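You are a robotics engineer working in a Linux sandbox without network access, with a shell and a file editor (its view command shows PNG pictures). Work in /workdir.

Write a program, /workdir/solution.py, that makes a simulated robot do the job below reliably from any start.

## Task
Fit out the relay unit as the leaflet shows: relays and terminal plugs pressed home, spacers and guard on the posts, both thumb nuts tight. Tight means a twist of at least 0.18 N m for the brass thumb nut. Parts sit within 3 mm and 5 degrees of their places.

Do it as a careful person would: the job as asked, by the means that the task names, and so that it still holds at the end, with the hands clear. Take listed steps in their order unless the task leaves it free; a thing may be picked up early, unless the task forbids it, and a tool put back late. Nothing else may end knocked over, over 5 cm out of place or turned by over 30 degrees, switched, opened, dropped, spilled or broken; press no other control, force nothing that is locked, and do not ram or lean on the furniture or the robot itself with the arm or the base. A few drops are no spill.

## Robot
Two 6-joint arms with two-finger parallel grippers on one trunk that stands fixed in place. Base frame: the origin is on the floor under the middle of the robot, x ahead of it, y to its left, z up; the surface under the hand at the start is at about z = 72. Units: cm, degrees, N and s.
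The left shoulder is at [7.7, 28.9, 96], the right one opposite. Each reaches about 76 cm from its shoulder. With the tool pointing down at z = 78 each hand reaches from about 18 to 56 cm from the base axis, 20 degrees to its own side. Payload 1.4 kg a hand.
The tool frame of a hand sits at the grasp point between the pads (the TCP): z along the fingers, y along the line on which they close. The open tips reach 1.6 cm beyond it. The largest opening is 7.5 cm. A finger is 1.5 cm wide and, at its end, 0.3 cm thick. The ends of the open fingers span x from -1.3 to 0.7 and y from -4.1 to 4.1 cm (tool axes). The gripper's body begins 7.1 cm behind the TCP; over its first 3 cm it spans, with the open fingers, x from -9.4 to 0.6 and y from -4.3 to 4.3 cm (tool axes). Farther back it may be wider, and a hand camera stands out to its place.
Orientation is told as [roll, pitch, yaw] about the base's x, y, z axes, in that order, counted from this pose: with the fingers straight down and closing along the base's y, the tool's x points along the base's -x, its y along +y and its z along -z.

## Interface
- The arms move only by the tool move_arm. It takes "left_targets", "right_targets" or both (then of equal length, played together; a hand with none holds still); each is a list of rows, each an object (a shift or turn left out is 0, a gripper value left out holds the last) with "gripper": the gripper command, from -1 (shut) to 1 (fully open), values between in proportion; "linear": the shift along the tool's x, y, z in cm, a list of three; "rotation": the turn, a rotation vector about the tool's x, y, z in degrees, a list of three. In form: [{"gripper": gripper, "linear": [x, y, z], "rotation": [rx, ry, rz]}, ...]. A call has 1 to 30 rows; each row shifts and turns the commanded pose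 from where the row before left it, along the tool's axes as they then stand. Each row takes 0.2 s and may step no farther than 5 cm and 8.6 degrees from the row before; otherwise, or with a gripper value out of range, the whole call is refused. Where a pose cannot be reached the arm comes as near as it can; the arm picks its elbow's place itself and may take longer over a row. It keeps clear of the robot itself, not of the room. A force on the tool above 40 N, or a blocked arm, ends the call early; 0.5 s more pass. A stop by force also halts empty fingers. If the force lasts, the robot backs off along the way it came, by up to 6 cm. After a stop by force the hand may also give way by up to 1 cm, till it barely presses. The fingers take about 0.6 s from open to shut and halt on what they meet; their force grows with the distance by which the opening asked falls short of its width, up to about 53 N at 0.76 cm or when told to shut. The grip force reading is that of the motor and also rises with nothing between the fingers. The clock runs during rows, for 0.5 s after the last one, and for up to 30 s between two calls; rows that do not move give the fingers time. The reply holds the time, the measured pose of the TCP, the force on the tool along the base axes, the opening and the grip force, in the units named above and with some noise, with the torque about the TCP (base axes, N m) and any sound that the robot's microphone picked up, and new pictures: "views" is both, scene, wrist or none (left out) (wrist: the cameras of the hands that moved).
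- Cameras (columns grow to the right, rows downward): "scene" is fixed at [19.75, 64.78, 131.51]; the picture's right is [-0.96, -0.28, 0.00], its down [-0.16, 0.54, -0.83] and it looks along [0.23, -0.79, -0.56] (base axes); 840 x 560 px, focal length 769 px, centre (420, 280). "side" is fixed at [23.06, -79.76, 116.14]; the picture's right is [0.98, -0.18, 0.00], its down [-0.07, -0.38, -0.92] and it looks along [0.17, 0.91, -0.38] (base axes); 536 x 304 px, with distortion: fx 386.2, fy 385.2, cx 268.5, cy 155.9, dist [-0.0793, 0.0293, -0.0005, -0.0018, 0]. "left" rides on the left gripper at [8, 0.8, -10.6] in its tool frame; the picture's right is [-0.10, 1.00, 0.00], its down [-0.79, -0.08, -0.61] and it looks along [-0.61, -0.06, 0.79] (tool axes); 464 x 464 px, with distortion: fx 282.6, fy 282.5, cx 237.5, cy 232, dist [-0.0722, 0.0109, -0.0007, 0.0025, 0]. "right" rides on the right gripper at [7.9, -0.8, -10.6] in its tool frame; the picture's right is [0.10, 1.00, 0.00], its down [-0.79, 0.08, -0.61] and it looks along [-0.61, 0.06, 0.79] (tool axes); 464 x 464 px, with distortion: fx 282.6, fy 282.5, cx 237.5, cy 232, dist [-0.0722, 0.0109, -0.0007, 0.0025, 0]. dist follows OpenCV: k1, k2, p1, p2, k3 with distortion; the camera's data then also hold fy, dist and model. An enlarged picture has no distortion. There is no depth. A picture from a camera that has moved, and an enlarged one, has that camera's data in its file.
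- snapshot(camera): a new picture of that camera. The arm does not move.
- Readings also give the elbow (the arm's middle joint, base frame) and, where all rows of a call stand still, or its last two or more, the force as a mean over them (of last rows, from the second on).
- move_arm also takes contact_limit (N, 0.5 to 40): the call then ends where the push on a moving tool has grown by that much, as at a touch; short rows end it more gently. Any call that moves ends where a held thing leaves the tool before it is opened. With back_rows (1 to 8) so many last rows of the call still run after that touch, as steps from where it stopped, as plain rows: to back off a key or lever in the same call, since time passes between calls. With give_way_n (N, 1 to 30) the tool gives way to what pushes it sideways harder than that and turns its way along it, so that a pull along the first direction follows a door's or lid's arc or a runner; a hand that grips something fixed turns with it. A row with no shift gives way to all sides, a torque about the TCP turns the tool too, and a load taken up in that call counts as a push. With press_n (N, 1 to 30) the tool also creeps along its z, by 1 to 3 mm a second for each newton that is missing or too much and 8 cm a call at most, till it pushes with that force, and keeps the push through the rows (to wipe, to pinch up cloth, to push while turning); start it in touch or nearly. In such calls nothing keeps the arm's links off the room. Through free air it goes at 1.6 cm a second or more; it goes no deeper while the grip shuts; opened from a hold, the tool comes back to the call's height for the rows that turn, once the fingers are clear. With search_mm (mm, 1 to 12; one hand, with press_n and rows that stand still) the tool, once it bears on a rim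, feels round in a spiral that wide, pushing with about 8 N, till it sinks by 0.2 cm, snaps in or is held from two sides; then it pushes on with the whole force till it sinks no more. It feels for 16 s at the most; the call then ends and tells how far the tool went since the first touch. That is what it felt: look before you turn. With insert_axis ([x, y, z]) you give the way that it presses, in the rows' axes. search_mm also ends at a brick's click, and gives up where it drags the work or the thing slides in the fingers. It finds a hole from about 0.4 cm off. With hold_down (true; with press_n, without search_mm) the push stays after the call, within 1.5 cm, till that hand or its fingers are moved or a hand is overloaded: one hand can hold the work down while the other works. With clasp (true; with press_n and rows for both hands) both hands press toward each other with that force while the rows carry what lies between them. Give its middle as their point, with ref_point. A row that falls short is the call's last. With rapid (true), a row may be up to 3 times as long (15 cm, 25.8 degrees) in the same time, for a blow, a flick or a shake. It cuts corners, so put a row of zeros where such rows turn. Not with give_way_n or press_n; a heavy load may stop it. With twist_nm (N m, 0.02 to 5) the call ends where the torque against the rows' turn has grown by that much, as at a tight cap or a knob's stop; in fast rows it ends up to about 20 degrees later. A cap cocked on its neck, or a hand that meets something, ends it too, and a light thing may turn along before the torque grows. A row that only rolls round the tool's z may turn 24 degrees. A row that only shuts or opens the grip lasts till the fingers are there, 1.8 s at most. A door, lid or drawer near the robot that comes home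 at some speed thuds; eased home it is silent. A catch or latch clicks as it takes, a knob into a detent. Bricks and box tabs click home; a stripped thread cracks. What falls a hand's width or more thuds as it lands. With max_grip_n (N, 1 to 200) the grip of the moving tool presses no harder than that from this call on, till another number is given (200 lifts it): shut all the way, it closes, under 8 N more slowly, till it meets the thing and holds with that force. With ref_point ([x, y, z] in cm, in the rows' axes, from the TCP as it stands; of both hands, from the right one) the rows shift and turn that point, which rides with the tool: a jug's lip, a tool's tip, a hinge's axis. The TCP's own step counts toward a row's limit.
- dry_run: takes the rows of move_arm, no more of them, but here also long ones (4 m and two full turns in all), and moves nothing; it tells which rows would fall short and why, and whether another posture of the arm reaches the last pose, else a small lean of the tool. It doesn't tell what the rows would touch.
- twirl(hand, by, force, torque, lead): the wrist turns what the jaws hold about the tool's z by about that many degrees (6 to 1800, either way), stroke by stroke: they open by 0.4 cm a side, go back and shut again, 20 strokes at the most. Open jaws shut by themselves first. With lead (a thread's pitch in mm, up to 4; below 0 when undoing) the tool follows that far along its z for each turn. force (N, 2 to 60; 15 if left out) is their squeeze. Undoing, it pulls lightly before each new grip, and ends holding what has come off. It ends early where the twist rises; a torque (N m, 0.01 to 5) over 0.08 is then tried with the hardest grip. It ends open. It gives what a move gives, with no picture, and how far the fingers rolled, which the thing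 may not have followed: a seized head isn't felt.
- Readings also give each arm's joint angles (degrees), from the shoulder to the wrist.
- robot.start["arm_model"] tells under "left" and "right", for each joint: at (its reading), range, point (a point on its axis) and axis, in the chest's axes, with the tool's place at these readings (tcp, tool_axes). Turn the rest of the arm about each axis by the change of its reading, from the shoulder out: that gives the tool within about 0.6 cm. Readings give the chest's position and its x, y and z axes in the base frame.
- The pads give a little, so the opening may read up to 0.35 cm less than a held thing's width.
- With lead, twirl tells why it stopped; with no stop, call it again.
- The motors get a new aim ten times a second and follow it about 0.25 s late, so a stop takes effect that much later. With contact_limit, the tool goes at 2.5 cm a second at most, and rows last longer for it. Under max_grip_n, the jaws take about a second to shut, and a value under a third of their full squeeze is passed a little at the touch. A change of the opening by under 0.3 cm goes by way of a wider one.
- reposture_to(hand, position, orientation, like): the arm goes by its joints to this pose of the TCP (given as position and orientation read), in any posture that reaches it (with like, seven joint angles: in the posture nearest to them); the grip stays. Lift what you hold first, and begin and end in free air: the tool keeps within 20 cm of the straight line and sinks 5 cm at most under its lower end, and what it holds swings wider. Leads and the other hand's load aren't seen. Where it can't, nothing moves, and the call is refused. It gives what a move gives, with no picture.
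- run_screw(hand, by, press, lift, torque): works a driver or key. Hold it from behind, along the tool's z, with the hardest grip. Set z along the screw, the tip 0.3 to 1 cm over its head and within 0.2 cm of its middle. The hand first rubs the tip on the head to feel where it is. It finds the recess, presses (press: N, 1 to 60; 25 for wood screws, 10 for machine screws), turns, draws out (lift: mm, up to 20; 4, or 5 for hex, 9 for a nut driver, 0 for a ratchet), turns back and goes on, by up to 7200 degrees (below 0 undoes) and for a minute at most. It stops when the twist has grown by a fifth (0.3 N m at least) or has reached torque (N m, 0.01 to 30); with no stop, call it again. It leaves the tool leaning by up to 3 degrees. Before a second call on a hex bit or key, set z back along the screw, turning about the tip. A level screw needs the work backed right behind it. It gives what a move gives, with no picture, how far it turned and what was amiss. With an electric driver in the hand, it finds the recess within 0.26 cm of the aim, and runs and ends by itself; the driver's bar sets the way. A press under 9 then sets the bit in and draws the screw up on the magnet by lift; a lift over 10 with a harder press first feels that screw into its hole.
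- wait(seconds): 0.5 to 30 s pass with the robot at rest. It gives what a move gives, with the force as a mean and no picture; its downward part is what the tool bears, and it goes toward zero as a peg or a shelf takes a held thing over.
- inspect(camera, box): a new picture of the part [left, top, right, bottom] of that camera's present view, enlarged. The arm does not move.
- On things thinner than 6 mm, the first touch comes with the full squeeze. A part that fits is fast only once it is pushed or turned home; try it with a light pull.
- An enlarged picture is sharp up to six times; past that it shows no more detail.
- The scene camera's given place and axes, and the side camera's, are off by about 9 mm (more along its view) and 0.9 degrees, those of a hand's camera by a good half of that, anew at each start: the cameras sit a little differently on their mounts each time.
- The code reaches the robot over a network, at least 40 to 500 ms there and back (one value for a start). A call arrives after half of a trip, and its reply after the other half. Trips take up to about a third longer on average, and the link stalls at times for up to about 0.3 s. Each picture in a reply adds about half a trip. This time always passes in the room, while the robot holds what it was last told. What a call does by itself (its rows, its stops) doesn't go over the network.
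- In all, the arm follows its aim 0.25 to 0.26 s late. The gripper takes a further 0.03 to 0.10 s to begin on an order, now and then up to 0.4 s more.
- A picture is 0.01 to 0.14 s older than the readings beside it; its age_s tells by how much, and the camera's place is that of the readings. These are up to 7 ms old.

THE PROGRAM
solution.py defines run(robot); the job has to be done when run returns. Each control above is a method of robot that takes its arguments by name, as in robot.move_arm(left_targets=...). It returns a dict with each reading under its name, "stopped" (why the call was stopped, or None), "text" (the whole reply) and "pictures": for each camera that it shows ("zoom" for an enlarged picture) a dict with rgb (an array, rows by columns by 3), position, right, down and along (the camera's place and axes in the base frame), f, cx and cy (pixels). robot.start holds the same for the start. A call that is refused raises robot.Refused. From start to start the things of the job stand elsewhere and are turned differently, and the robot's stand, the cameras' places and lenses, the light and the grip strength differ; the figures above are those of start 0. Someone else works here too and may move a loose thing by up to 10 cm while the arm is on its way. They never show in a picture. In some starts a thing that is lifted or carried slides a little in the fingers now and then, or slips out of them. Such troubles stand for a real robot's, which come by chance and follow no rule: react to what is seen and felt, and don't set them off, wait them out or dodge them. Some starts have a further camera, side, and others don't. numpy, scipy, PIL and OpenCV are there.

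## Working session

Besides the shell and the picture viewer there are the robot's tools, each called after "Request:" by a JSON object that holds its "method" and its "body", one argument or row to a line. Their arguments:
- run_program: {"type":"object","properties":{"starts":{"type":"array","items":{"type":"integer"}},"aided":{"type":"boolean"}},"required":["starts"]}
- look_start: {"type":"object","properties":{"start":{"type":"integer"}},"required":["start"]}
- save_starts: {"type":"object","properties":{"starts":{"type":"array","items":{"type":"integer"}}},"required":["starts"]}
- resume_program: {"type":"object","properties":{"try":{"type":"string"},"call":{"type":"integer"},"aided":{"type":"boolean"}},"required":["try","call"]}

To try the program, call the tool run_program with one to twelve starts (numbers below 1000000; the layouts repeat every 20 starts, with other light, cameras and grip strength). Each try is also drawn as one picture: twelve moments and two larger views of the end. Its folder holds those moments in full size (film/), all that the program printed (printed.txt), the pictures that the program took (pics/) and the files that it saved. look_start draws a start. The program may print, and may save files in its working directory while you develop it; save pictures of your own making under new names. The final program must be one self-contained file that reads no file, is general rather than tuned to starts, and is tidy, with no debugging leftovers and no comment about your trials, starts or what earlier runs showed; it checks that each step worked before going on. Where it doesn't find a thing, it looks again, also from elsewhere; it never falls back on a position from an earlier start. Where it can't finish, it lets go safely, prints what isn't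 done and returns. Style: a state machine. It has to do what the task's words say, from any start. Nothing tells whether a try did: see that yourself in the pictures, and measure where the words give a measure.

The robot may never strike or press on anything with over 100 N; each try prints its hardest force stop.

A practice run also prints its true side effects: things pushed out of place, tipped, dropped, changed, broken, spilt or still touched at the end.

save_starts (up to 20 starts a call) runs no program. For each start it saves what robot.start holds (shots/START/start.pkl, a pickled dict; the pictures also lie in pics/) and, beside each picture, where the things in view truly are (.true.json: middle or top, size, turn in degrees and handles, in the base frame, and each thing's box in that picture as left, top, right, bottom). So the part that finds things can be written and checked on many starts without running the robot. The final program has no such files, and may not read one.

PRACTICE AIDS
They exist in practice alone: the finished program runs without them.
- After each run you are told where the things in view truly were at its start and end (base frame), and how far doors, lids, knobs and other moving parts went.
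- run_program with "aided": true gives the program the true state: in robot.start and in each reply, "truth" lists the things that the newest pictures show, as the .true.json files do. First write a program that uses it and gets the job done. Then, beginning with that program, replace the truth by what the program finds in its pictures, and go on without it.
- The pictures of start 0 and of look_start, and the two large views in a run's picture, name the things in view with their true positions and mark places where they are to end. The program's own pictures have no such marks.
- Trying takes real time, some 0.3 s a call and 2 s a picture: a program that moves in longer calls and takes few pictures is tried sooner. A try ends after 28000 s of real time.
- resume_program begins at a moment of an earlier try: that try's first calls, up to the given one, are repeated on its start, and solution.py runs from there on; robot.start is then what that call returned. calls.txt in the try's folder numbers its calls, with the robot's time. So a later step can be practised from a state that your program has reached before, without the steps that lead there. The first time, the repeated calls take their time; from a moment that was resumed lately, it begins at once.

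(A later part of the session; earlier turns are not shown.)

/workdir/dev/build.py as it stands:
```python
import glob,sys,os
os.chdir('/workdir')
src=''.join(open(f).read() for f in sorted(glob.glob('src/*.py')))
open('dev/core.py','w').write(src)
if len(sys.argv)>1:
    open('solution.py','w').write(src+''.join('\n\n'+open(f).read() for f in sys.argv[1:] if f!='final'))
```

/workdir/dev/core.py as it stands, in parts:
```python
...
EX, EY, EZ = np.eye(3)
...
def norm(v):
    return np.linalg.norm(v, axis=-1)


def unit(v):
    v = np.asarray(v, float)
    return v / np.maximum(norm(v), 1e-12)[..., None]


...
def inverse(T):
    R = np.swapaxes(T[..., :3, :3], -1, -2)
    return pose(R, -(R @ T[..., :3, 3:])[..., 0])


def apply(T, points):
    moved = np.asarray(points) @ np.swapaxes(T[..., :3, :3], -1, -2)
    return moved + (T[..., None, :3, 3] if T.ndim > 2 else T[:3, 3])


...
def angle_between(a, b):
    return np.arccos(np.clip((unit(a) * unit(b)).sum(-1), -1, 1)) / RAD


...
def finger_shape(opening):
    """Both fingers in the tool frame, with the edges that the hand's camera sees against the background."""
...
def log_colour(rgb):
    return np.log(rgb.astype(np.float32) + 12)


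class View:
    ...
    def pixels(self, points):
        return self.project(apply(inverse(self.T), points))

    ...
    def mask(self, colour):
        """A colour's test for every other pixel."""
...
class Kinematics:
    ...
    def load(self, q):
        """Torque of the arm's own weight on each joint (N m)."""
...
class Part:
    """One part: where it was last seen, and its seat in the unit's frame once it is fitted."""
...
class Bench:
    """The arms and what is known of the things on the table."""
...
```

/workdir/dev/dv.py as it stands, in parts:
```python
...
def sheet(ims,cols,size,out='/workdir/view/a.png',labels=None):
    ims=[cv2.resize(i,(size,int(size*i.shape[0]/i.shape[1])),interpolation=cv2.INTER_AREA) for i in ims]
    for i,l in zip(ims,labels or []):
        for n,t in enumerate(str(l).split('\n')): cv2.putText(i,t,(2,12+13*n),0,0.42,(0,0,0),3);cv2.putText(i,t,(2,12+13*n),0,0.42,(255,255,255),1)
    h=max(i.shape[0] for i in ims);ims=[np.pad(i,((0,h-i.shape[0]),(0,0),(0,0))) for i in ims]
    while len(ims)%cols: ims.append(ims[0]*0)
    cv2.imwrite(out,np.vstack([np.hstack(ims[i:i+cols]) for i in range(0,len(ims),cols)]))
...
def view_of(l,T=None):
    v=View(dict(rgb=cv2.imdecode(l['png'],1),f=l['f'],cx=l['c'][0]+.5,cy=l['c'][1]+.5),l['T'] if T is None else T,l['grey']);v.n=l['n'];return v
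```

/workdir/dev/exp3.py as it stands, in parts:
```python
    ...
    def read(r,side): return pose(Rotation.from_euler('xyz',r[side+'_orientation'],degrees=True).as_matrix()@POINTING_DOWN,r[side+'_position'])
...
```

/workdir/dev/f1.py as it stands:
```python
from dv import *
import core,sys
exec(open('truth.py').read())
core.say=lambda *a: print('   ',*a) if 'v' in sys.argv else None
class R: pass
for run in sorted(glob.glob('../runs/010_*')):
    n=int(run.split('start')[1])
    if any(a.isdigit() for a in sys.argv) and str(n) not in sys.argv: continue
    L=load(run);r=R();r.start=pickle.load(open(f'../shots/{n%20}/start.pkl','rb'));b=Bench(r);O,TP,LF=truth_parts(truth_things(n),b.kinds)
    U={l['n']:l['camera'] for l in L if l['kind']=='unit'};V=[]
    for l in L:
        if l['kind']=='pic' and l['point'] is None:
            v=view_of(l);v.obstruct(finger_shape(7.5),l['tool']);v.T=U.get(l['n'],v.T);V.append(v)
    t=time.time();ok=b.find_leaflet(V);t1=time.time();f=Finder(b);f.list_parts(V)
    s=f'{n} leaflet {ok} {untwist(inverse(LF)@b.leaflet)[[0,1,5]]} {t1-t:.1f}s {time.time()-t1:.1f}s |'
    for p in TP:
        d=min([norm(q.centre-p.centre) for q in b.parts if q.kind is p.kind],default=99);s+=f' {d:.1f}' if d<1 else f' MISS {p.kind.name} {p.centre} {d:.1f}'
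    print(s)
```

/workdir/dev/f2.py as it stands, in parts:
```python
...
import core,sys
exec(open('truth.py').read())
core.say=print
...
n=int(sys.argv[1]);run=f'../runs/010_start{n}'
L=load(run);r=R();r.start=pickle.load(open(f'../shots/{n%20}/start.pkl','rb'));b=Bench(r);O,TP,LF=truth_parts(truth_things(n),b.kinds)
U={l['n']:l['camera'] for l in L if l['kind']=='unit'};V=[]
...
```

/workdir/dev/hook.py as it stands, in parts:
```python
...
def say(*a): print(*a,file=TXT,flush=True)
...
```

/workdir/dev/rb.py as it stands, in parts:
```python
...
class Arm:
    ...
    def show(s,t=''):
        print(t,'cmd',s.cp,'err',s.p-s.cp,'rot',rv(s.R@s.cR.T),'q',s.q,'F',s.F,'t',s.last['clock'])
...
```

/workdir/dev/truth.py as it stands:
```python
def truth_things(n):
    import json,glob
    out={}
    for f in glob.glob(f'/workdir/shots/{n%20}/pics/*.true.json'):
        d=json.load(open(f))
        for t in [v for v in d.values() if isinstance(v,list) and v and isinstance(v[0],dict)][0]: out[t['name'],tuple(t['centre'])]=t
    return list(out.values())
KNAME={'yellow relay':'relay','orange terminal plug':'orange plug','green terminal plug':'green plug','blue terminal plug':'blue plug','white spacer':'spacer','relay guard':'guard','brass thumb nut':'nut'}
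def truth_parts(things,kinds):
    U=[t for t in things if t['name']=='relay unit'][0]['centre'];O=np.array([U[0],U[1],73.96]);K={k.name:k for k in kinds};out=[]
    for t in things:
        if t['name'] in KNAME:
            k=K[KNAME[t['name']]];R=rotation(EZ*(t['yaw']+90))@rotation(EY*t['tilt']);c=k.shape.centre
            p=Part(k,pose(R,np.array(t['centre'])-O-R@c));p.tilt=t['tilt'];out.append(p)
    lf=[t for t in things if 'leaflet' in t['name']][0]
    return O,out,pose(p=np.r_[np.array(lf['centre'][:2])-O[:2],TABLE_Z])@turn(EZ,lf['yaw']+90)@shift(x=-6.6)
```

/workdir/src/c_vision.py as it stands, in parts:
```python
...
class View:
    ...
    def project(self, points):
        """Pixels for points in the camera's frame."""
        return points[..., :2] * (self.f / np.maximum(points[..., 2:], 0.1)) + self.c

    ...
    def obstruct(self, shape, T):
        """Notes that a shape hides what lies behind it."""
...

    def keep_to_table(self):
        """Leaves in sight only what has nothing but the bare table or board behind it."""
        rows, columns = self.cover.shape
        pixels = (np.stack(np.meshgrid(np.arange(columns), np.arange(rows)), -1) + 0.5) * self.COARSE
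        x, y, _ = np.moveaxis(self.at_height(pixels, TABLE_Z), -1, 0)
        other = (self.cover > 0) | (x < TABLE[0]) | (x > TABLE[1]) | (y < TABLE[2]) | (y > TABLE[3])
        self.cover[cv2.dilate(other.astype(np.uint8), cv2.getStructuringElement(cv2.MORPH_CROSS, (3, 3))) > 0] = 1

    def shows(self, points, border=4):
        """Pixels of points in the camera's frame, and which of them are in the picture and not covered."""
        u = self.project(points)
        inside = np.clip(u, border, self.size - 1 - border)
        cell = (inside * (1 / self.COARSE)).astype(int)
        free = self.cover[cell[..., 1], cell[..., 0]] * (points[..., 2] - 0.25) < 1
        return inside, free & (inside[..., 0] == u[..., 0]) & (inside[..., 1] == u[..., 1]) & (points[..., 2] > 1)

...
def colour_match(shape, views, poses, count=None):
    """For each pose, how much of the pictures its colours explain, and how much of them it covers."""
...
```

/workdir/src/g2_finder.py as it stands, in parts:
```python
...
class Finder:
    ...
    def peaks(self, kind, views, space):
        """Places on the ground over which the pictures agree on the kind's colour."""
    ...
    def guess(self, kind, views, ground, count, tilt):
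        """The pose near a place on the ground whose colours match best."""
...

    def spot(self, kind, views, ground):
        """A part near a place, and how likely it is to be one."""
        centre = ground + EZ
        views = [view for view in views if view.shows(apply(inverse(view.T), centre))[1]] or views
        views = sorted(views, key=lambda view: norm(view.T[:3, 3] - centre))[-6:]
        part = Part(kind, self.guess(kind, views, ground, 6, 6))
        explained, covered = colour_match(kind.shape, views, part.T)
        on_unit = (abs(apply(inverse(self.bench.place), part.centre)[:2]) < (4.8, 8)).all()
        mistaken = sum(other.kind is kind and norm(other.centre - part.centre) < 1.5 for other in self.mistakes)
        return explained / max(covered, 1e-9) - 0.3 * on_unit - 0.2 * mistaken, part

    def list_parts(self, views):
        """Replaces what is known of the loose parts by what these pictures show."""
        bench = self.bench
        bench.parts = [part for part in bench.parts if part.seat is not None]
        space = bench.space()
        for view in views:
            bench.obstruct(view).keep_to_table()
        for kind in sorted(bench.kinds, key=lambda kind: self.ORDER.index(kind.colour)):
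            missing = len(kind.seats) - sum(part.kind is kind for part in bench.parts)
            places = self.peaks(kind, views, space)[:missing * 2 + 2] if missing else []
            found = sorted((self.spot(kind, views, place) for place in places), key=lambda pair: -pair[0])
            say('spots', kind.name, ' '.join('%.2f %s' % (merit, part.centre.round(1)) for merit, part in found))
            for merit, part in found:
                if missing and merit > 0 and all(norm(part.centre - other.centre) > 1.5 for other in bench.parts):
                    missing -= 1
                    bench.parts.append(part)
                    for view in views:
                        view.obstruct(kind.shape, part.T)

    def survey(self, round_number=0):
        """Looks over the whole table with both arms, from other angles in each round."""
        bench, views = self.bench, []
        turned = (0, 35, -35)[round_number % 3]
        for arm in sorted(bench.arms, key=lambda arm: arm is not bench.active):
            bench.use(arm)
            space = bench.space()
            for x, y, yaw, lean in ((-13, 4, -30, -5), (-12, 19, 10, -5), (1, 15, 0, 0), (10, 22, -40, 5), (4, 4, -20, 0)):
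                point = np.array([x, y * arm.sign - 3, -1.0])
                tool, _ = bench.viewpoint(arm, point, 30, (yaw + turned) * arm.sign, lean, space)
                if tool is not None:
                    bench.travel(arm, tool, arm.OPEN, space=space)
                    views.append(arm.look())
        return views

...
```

View /workdir/start0/pics/000_scene.png

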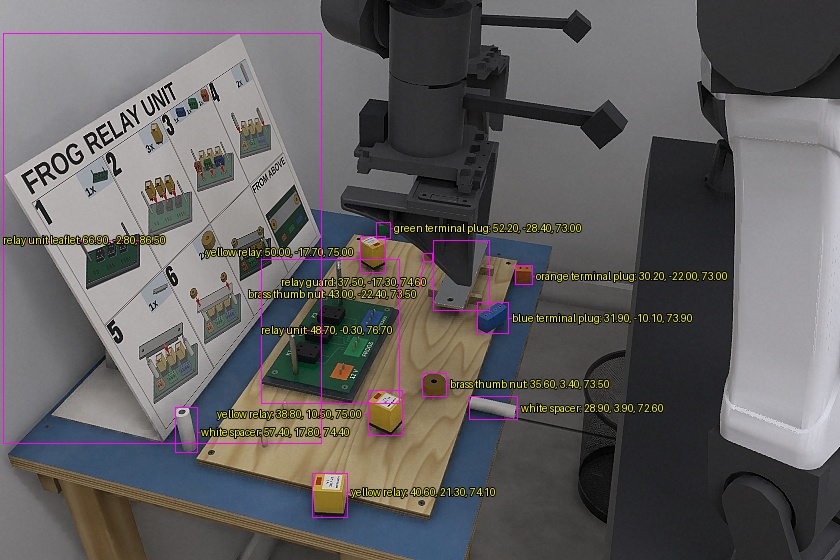

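```bash
cd /workdir/dev; python3 build.py; python3 f1.py 105 v; python3 f1.py 108 v
```

```text
    leaflet [11.57 -2.36 -1.96 0.00 -0.00 0.11] sup 0.70 match 0.49
    spots guard 0.88 [-10.60 -13.70 0.80] 0.09 [3.80 27.50 0.50]
    spots relay 0.57 [8.70 10.40 -0.10] 0.40 [2.70 16.60 0.90] 0.12 [-2.80 22.10 0.20] -0.19 [4.00 17.60 0.20] -0.37 [-3.60 15.00 -0.30] -0.42 [-0.30 -15.80 -0.10]
    spots orange plug 0.58 [-14.70 4.80 -0.20]
    spots green plug 0.54 [8.00 -16.60 -0.50] -0.43 [3.20 -7.30 7.20]
    spots blue plug 0.32 [-10.90 12.00 0.00] 0.16 [-11.20 11.70 0.70]
    spots nut 0.77 [0.40 -15.60 -0.30] 0.72 [-3.10 14.60 -0.30] 0.72 [1.80 15.90 2.10]
    spots spacer 0.97 [-10.00 -16.30 1.70] 0.57 [2.90 21.00 0.80] 0.54 [4.40 21.50 -1.10] 0.41 [-11.00 5.20 1.40] 0.00 [25.10 22.00 0.40]
105 leaflet True [-0.03 0.14 0.11] 0.8s 4.0s | MISS spacer [-11.00 4.90 1.34] 21.2 0.4 0.2 0.2 0.2 0.2 0.2 0.3 0.1 0.2 0.3
    leaflet [12.38 -2.99 -1.96 0.00 -0.00 0.33] sup 0.74 match 0.47
    spots guard 0.93 [-11.30 -17.20 0.70]
    spots relay 0.55 [-8.40 7.60 0.90] 0.55 [1.30 14.30 0.80] 0.32 [3.30 16.50 0.00] 0.30 [-12.50 -4.30 1.00] 0.27 [3.90 16.20 -1.30] -0.29 [-16.10 12.90 -0.20] -0.31 [7.80 -16.70 0.80]
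    spots orange plug 0.58 [-11.20 1.30 0.10]
    spots green plug 0.47 [0.40 -26.10 -1.30]
    spots blue plug 0.86 [-19.70 -12.20 -0.90] 0.83 [-19.60 -12.20 -1.00]
    spots nut 0.76 [-15.60 14.10 -0.30] 0.63 [-12.70 -4.40 0.00] 0.32 [7.80 -16.20 -1.30]
    spots spacer 1.00 [-12.40 -15.70 1.50] 1.00 [-12.20 -14.40 2.40] 0.99 [-12.30 -21.80 1.60] 0.51 [-5.50 -14.80 1.40] 0.40 [-7.70 22.60 0.60] 0.00 [-12.00 -3.70 1.00]
108 leaflet True [0.08 -0.29 0.33] 0.3s 2.3s | MISS spacer [-5.50 -14.80 1.34] 6.8 MISS spacer [-8.00 21.30 0.44] 36.0 0.3 0.2 MISS relay [-12.40 -4.20 1.04] 12.4 0.2 0.2 1.0 0.4 MISS nut [7.70 -16.30 -1.16] 23.6 0.2
```

```bash
cd /workdir; python3 - <<'EOF'
import re
p='src/c_vision.py';s=open(p).read()
s=s.replace('''    def keep_to_table(self):''','''    def blank(self, corners):
        """Takes the outline of these points out of the picture."""
        X = apply(inverse(self.T), corners)
        if X[:, 2].min() > 1:
            outline = cv2.convexHull(np.round((self.project(X) / self.COARSE - 0.5) * 16).astype(np.int32))
            cv2.fillConvexPoly(self.cover, outline, 1, shift=4)

    def keep_to_table(self):''')
open(p,'w').write(s)
p='src/g2_finder.py';s=open(p).read()
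a=s.index('    def spot(self');b=s.index('    def survey(')
s=s[:a]+'''    def spot(self, kind, views, ground):
        """The likeliest part near a place."""
        centre = ground + EZ
        views = [view for view in views if view.shows(apply(inverse(view.T), centre))[1]] or views
        views = sorted(views, key=lambda view: angle_between(view.T[:3, 3] - centre, EZ))[:7]
        return Part(kind, self.guess(kind, views, ground, 6, 6))

    def merit(self, part, views):
        """How well the pictures bear a part out; little where they hardly show its place."""
        shape = part.kind.shape
        explained, covered = colour_match(shape, views, part.T)
        mistaken = sum(other.kind is part.kind and norm(other.centre - part.centre) < 1.5 for other in self.mistakes)
        return explained / (covered + shape.spot_area.sum() / 4 / 35 ** 2) - 0.25 * mistaken

    def list_parts(self, views):
        """Replaces what is known of the loose parts by what these pictures show."""
        bench = self.bench
        bench.parts = [part for part in bench.parts if part.seat is not None]
        space = bench.space()
        for view in views:
            bench.obstruct(view).keep_to_table()
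        for kind in sorted(bench.kinds, key=lambda kind: self.ORDER.index(kind.colour)):
            missing = len(kind.seats) - sum(part.kind is kind for part in bench.parts)
            found = [self.spot(kind, views, place) for place in self.peaks(kind, views, space)[:missing * 3 + 2 * bool(missing)]]
            for _ in range(min(missing, len(found))):
                merits = [self.merit(part, views) for part in found]
                say('spots', kind.name, ' '.join('%.2f %s' % (merit, part.centre.round(1)) for merit, part in zip(merits, found)))
                if max(merits) < 0.03:
                    break
                part = found.pop(np.argmax(merits))
                bench.parts.append(part)
                for view in views:
                    view.blank(part.corners + 0.5 * unit(part.corners - part.centre))

'''+s[b:]
open(p,'w').write(s)
EOF
cd dev; python3 build.py; python3 f1.py
```

```text
100 leaflet True [-0.02 0.07 0.07] 0.7s 4.1s | 0.2 0.2 0.2 0.6 MISS relay [-8.10 21.60 0.14] 10.9 0.2 0.1 0.6 0.6 0.2 0.1
101 leaflet True [-0.12 0.03 0.09] 0.7s 3.5s | 0.3 0.2 0.8 0.2 0.1 0.3 0.4 0.4 0.3 0.2 0.2
103 leaflet True [-0.04 -0.35 -0.21] 0.7s 3.5s | 0.6 MISS spacer [-0.90 15.90 1.34] 17.3 0.4 0.3 0.2 0.2 0.3 0.2 0.9 0.1 0.4
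104 leaflet True [-0.00 0.03 0.35] 0.7s 4.2s | 0.2 0.0 0.6 0.4 0.4 0.2 0.2 1.0 0.6 0.2 0.2
105 leaflet True [-0.03 0.14 0.11] 0.7s 4.7s | 0.1 0.2 0.1 MISS relay [-2.70 22.20 0.14] 7.7 0.3 0.2 0.2 0.2 0.2 0.2 0.3
107 leaflet True [-0.03 0.11 0.11] 0.7s 4.2s | 0.4 0.1 0.1 0.4 0.2 0.8 0.1 0.2 0.3 0.1 0.2
108 leaflet True [0.08 -0.29 0.33] 0.3s 2.2s | 0.1 MISS spacer [-8.00 21.30 0.44] 1.4 0.3 0.2 0.2 0.2 0.1 1.0 0.4 0.2 0.2
109 leaflet True [0.03 -0.05 0.30] 0.6s 3.8s | 0.1 0.3 0.3 0.2 0.1 0.5 0.1 0.4 0.4 0.4 0.2
110 leaflet True [0.07 -0.40 0.54] 0.7s 3.8s | MISS spacer [-8.60 9.60 1.34] 8.0 0.2 0.1 0.3 0.3 0.2 0.1 0.6 0.1 0.2 0.2
111 leaflet True [-0.00 0.18 0.16] 0.7s 3.5s | 0.7 0.2 0.1 0.2 0.6 0.3 0.2 0.3 0.5 0.4 0.1
112 leaflet True [0.02 -0.29 0.30] 0.7s 3.9s | MISS spacer [-11.20 6.00 1.34] 14.0 0.2 0.4 0.3 0.2 0.4 0.2 0.5 0.3 0.2 0.2
114 leaflet True [0.09 0.21 0.05] 0.7s 4.2s | 0.2 0.2 0.2 MISS relay [-18.10 22.30 0.14] 8.5 0.3 MISS relay [-10.90 7.60 1.04] 2.0 0.2 MISS green plug [-0.30 -28.30 -0.96] 2.0 0.1 0.3 0.5
```

```bash
cd /workdir/dev; for n in 100 103 105 110 112 114; do python3 f1.py $n v | grep -E "relay|spacer"; done
```

```text
    spots relay 0.25 [1.30 -17.30 0.80] 0.13 [-9.90 10.80 0.50] -0.06 [-8.00 21.70 -0.40] -0.28 [-12.80 3.50 -0.10] -0.27 [-7.20 -21.80 -0.20]
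    spots relay 0.13 [-9.90 10.80 0.50] -0.06 [-8.00 21.70 -0.40] -0.28 [-12.80 3.50 -0.10] -0.27 [-7.20 -21.80 -0.20]
    spots relay -0.06 [-8.00 21.70 -0.40] -0.28 [-12.80 3.50 -0.10] -0.27 [-7.20 -21.80 -0.20]
    spots spacer 0.81 [-20.00 4.30 -1.40] 0.62 [8.80 18.10 0.60] 0.26 [-8.00 21.70 0.70] 0.11 [25.30 19.40 -1.40]
    spots spacer 0.62 [8.80 18.10 0.60] 0.26 [-8.00 21.70 0.70] 0.11 [25.30 19.40 -1.40]
100 leaflet True [-0.02 0.07 0.07] 0.7s 3.9s | 0.2 0.2 0.2 0.6 MISS relay [-8.10 21.60 0.14] 10.9 0.2 0.1 0.6 0.6 0.2 0.1
    spots relay 0.19 [4.40 -15.50 0.80] 0.30 [-2.50 -16.00 0.90] 0.29 [11.70 15.80 -0.80] -0.36 [-11.70 -2.10 -0.00] -0.21 [-4.30 -26.90 -1.40]
    spots relay 0.19 [4.40 -15.50 0.80] 0.29 [11.70 15.80 -0.80] -0.36 [-11.70 -2.10 -0.00] -0.21 [-4.30 -26.90 -1.40]
    spots relay 0.19 [4.40 -15.50 0.80] -0.36 [-11.70 -2.10 -0.00] -0.21 [-4.30 -26.90 -1.40]
    spots spacer 0.34 [22.10 13.40 0.30] 0.24 [25.30 15.50 -1.10] 0.34 [20.80 13.50 0.40] 0.37 [-18.20 14.50 1.00] 0.12 [25.20 22.60 -1.10] 0.22 [25.30 18.40 -0.90] 0.12 [-0.70 16.00 1.30] -0.25 [0.80 20.00 0.10]
    spots spacer 0.34 [22.10 13.40 0.30] 0.24 [25.30 15.50 -1.10] 0.34 [20.80 13.50 0.40] 0.12 [25.20 22.60 -1.10] 0.22 [25.30 18.40 -0.90] 0.12 [-0.70 16.00 1.30] -0.25 [0.80 20.00 0.10]
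103 leaflet True [-0.04 -0.35 -0.21] 0.7s 3.4s | 0.6 MISS spacer [-0.90 15.90 1.34] 17.3 0.4 0.3 0.2 0.2 0.3 0.2 0.9 0.1 0.4
    spots relay 0.50 [8.60 10.40 -0.10] 0.30 [2.60 16.70 0.80] -0.15 [-3.40 22.00 -0.60] -0.34 [-0.10 -15.70 -0.20] -0.30 [-3.20 14.70 0.10] -0.06 [8.50 24.70 0.00]
    spots relay 0.30 [2.60 16.70 0.80] -0.15 [-3.40 22.00 -0.60] -0.34 [-0.10 -15.70 -0.20] -0.30 [-3.20 14.70 0.10] -0.06 [8.50 24.70 0.00]
    spots relay -0.15 [-3.40 22.00 -0.60] -0.34 [-0.10 -15.70 -0.20] -0.30 [-3.20 14.70 0.10] -0.06 [8.50 24.70 0.00]
    spots spacer 0.56 [3.00 21.10 0.60] 0.25 [-0.30 23.60 1.00] 0.41 [-10.90 5.00 1.40] 0.14 [25.50 22.60 -1.00]
    spots spacer 0.25 [-0.30 23.60 1.00] 0.41 [-10.90 5.00 1.40] 0.14 [25.50 22.60 -1.00]
105 leaflet True [-0.03 0.14 0.11] 0.7s 4.2s | 0.1 0.2 0.1 MISS relay [-2.70 22.20 0.14] 7.7 0.3 0.2 0.2 0.2 0.2 0.2 0.3
    spots relay 0.41 [-1.70 21.80 -0.80] 0.48 [-8.90 2.80 0.80] -0.23 [-5.70 14.60 0.10] 0.08 [-16.00 18.90 0.90] -0.29 [-18.40 5.90 -1.00]
    spots relay 0.41 [-1.70 21.80 -0.80] -0.23 [-5.70 14.60 0.10] 0.08 [-16.00 18.90 0.90] -0.29 [-18.40 5.90 -1.00]
    spots relay -0.21 [-5.70 14.60 0.10] 0.08 [-16.00 18.90 0.90] -0.29 [-18.40 5.90 -1.00]
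    spots spacer 0.10 [26.00 19.50 -1.60] 0.06 [26.20 16.10 0.50] 0.19 [-13.60 3.30 1.30] -0.06 [-8.50 9.60 1.30] 0.06 [26.40 23.30 0.40] 0.04 [25.80 -30.50 -1.20] 0.16 [-13.50 3.30 1.40] -0.49 [20.10 19.70 0.50]
    spots spacer 0.10 [26.00 19.50 -1.60] 0.06 [26.20 16.10 0.50] -0.06 [-8.50 9.60 1.30] 0.06 [26.40 23.30 0.40] 0.04 [25.80 -30.50 -1.20] 0.00 [-13.50 3.30 1.40] -0.49 [20.10 19.70 0.50]
110 leaflet True [0.07 -0.40 0.54] 0.7s 3.5s | MISS spacer [-8.60 9.60 1.34] 8.0 0.2 0.1 0.3 0.3 0.2 0.1 0.6 0.1 0.2 0.2
    spots relay 0.23 [5.50 15.60 1.00] 0.37 [-0.60 15.30 0.80] 0.40 [-0.20 -13.70 1.00] -0.34 [-2.50 -27.80 -1.30] -0.52 [-18.40 5.20 -1.00]
    spots relay 0.23 [5.50 15.60 1.00] 0.37 [-0.60 15.30 0.80] -0.34 [-2.50 -27.80 -1.30] -0.52 [-18.40 5.20 -1.00]
    spots relay 0.23 [5.50 15.60 1.00] -0.34 [-2.50 -27.80 -1.30] -0.52 [-18.40 5.20 -1.00]
    spots spacer 0.52 [-18.00 18.20 0.60] 0.21 [25.60 19.00 -1.10] 0.19 [25.40 16.80 -1.10] 0.14 [25.80 22.20 -1.60] 0.11 [-11.20 6.00 1.40] 0.11 [-11.20 6.00 1.50] 0.04 [22.20 14.90 0.70] 0.05 [20.20 15.20 0.50]
    spots spacer 0.21 [25.60 19.00 -1.10] 0.19 [25.40 16.80 -1.10] 0.14 [25.80 22.20 -1.60] 0.11 [-11.20 6.00 1.40] 0.11 [-11.20 6.00 1.50] 0.04 [22.20 14.90 0.70] 0.05 [20.20 15.20 0.50]
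112 leaflet True [0.02 -0.29 0.30] 0.7s 3.7s | MISS spacer [-11.20 6.00 1.34] 14.0 0.2 0.4 0.3 0.2 0.4 0.2 0.5 0.3 0.2 0.2
    spots relay 0.06 [-12.40 8.70 0.20] 0.35 [-9.60 23.00 0.10] -0.48 [3.00 -19.90 -0.00] -0.24 [-18.40 -9.00 -1.10] -0.06 [-18.00 22.40 -0.30]
    spots relay 0.06 [-12.40 8.70 0.20] -0.48 [3.00 -19.90 -0.00] -0.24 [-18.40 -9.00 -1.10] -0.06 [-18.00 22.40 -0.30]
    spots relay -0.48 [3.00 -19.90 -0.00] -0.24 [-18.40 -9.00 -1.10] -0.06 [-18.00 22.40 -0.30]
    spots spacer 0.20 [-17.50 22.30 0.50] 0.33 [-1.30 15.60 1.30] 0.43 [-10.00 15.70 1.50] 0.06 [25.70 21.00 0.70] -0.02 [18.70 16.70 0.70] 0.07 [18.70 16.40 0.60] 0.06 [26.20 -30.80 0.70] -0.11 [-10.80 7.40 1.10]
    spots spacer 0.20 [-17.50 22.30 0.50] 0.33 [-1.30 15.60 1.30] 0.06 [25.70 21.00 0.70] -0.02 [18.70 16.70 0.70] 0.07 [18.70 16.40 0.60] 0.06 [26.20 -30.80 0.70] -0.11 [-10.80 7.40 1.10]
114 leaflet True [0.09 0.21 0.05] 0.7s 4.0s | 0.2 0.2 0.2 MISS relay [-18.10 22.30 0.14] 8.5 0.3 MISS relay [-10.90 7.60 1.04] 2.0 0.2 MISS green plug [-0.30 -28.30 -0.96] 2.0 0.1 0.3 0.5
```

```bash
cd /workdir/dev; cat > f3.py <<'EOF'
from dv import *
import core,sys
exec(open('truth.py').read())
core.say=lambda *a: None
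class R: pass
rows=[];labels=[]
for spec in sys.argv[2:]:
    n,name,x,y=spec.split(':');n=int(n);run=glob.glob(f'../runs/{sys.argv[1]}_start{n}')[0]
    L=load(run);r=R();r.start=pickle.load(open(f'../shots/{n%20}/start.pkl','rb'));b=Bench(r);O,TP,LF=truth_parts(truth_things(n),b.kinds)
    U={l['n']:l['camera'] for l in L if l['kind']=='unit'};V=[]
    for l in L:
        if l['kind']=='pic' and l['point'] is None:
            v=view_of(l);v.obstruct(finger_shape(7.5),l['tool']);v.T=U.get(l['n'],v.T);V.append(v)
    p=min([p for p in TP if p.kind.name.startswith(name)],key=lambda p:norm(p.centre[:2]-(float(x),float(y))))
    V=[v for v in V if v.shows(apply(inverse(v.T),p.centre))[1]][:5];ims=[]
    for v in V:
        u=v.pixels(p.centre);h=45;im=cv2.getRectSubPix(v.rgb,(2*h,2*h),tuple(u))[:,:,::-1]
        m=cv2.resize(v.mask(p.kind.colour).astype(np.float32),None,fx=2,fy=2);m=cv2.getRectSubPix(m,(2*h,2*h),tuple(u));m=np.repeat(((m+1)*127).astype(np.uint8)[...,None],3,2)
        ims+=[im.copy(),m]
    while len(ims)<10: ims.append(np.zeros((90,90,3),np.uint8))
    rows+=ims;labels+=[spec]+['']*9
sheet(rows,10,140,labels=labels)
EOF
python3 f3.py 010 100:relay:-8:21 105:relay:-2.7:22 114:relay:-18:22 114:relay:-11:7.6 110:spacer:-8.6:9.6 112:spacer:-11:6 103:spacer:-1:16 114:green:0:0
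```

```text
(no output)
```

View /workdir/view/a.png

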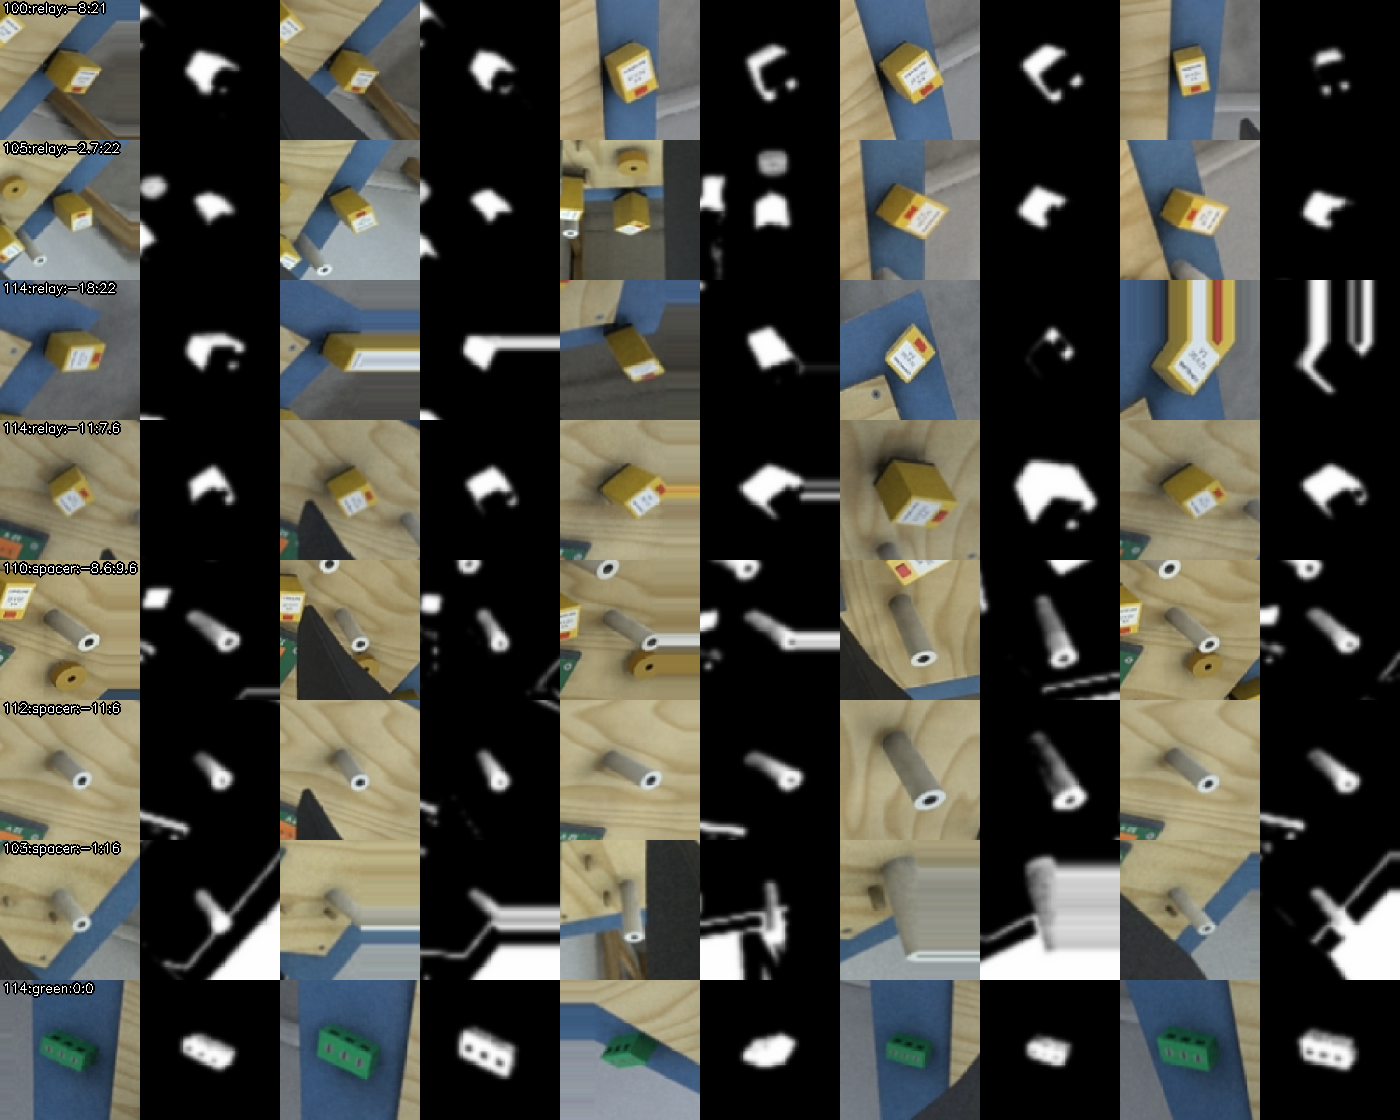

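```bash
cd /workdir/dev; cat > f4.py <<'EOF'
from dv import *
import core,sys
exec(open('truth.py').read())
core.say=lambda *a: None
class R: pass
def rbv(v,P,N=None):
    X=apply(inverse(v.T),P);u,s=v.shows(X)
    if N is not None: s&=(unit(v.T[:3,3]-P)*N).sum(1)>0.45
    c=log_colour(v.rgb[u[s,1].round().astype(int),u[s,0].round().astype(int)])-v.grey
    return np.c_[c[:,0]-c[:,1],c[:,2]-c[:,1],c.max(1)] if len(c) else np.zeros((0,3))
for run in sorted(glob.glob('../runs/010_*')):
    n=int(run.split('start')[1])
    L=load(run);r=R();r.start=pickle.load(open(f'../shots/{n%20}/start.pkl','rb'));b=Bench(r);O,TP,LF=truth_parts(truth_things(n),b.kinds)
    U={l['n']:l['camera'] for l in L if l['kind']=='unit'};V=[]
    for l in L:
        if l['kind']=='pic' and l['point'] is None and l['n'] in U:
            v=view_of(l);v.obstruct(finger_shape(7.5),l['tool']);v.T=U.get(l['n'],v.T);V.append(v)
    f=b.fixture;w=f.spot[f.colours[f.spot_colour]=='wood']
    W=np.concatenate([rbv(v,w) for v in V]);s=f'{n} wood r {np.percentile(W[:,0],[25,50,75])} b {np.percentile(W[:,1],[25,50,75])} v {np.median(W[:,2]):.2f}'
    for p in TP:
        if p.kind.name=='spacer' and p.tilt==0:
            sh=p.kind.shape;k=abs(sh.spot_normal[:,2])<0.1
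            s+='\n     '
            for lo,hi in((0,1.5),(1.5,3.2),(3.2,4.9)):
                kk=k&(sh.spot[:,2]>lo)&(sh.spot[:,2]<hi)
                A=np.concatenate([rbv(v,apply(p.T,sh.spot[kk]*(.5,.5,1)),sh.spot_normal[kk]@p.T[:3,:3].T) for v in V])
                if len(A): s+=f' {np.median(A,0)}'
            s+=f' z {p.centre[2]:.1f}'
    print(s)
EOF
python3 f4.py
```

```text
100 wood r [0.09 0.10 0.11] b [-0.31 -0.29 -0.26] v 1.05
      [0.01 -0.06 0.63] [0.02 -0.07 0.93] [0.02 -0.07 1.03] z 0.4
101 wood r [0.08 0.10 0.11] b [-0.32 -0.29 -0.27] v 1.05
      [0.01 -0.03 0.73] [0.02 -0.06 0.85] [0.01 -0.06 0.94] z 0.4
      [0.00 -0.06 0.42] [0.02 -0.09 0.65] [0.02 -0.10 0.77] z 0.4
103 wood r [0.09 0.10 0.11] b [-0.33 -0.30 -0.28] v 0.99
      [0.02 -0.10 0.15] [0.06 -0.12 0.54] [0.03 -0.10 0.67] z 0.4
      [0.05 -0.14 0.80] [0.05 -0.13 0.89] [0.02 -0.10 1.03] z 1.3
104 wood r [0.10 0.11 0.13] b [-0.31 -0.29 -0.27] v 1.04
      [0.06 -0.14 0.72] [0.05 -0.12 0.87] [0.03 -0.08 0.98] z 1.3
      [-0.00 -0.02 0.65] [0.01 -0.04 0.83] [0.01 -0.05 0.95] z 0.4
105 wood r [0.10 0.11 0.12] b [-0.30 -0.27 -0.25] v 0.96
      [0.07 -0.13 0.74] [0.06 -0.11 0.87] [0.04 -0.07 0.96] z 1.3
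      [0.05 -0.09 0.46] [0.06 -0.10 0.70] [0.04 -0.07 0.83] z 0.4
107 wood r [0.08 0.09 0.11] b [-0.32 -0.30 -0.28] v 1.12
      [0.02 -0.08 0.72] [0.02 -0.09 0.97] [0.01 -0.09 1.12] z 0.4
      [0.03 -0.12 0.86] [0.03 -0.11 0.98] [0.02 -0.10 1.05] z 1.3
108 wood r [0.09 0.10 0.11] b [-0.31 -0.29 -0.27] v 0.84
      [0.04 -0.10 0.42] [0.03 -0.09 0.57] [0.02 -0.07 0.64] z 1.3
      [0.04 -0.11 0.17] [0.05 -0.14 0.58] [0.05 -0.13 0.68] z 0.4
109 wood r [0.09 0.10 0.11] b [-0.31 -0.29 -0.27] v 1.06
      [-0.00 -0.05 0.71] [0.01 -0.07 0.89] [0.01 -0.06 1.01] z 0.4
      [0.05 -0.14 0.81] [0.03 -0.12 0.95] [0.02 -0.07 1.05] z 1.3
110 wood r [0.08 0.10 0.11] b [-0.31 -0.28 -0.26] v 1.03
      [0.07 -0.16 0.69] [0.06 -0.15 0.79] [0.03 -0.12 0.87] z 1.3
      [0.07 -0.16 0.66] [0.05 -0.14 0.82] [0.03 -0.09 0.91] z 1.3
111 wood r [0.09 0.11 0.13] b [-0.33 -0.30 -0.28] v 1.09
      [0.00 -0.03 0.80] [0.01 -0.04 0.75] [0.01 -0.06 0.79] z 0.4
      [0.04 -0.11 0.88] [0.03 -0.10 1.04] [0.02 -0.08 1.21] z 1.3
112 wood r [0.09 0.11 0.12] b [-0.31 -0.28 -0.25] v 1.00
      [0.08 -0.15 0.76] [0.07 -0.14 0.91] [0.04 -0.10 0.97] z 1.3
      [0.02 -0.05 0.44] [0.05 -0.10 0.71] [0.04 -0.08 0.82] z 0.4
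114 wood r [0.09 0.10 0.12] b [-0.31 -0.28 -0.26] v 1.01
      [0.05 -0.11 0.83] [0.04 -0.10 0.95] [0.03 -0.07 1.03] z 1.3
      [0.06 -0.14 0.72] [0.05 -0.13 0.84] [0.04 -0.10 0.94] z 1.3
```

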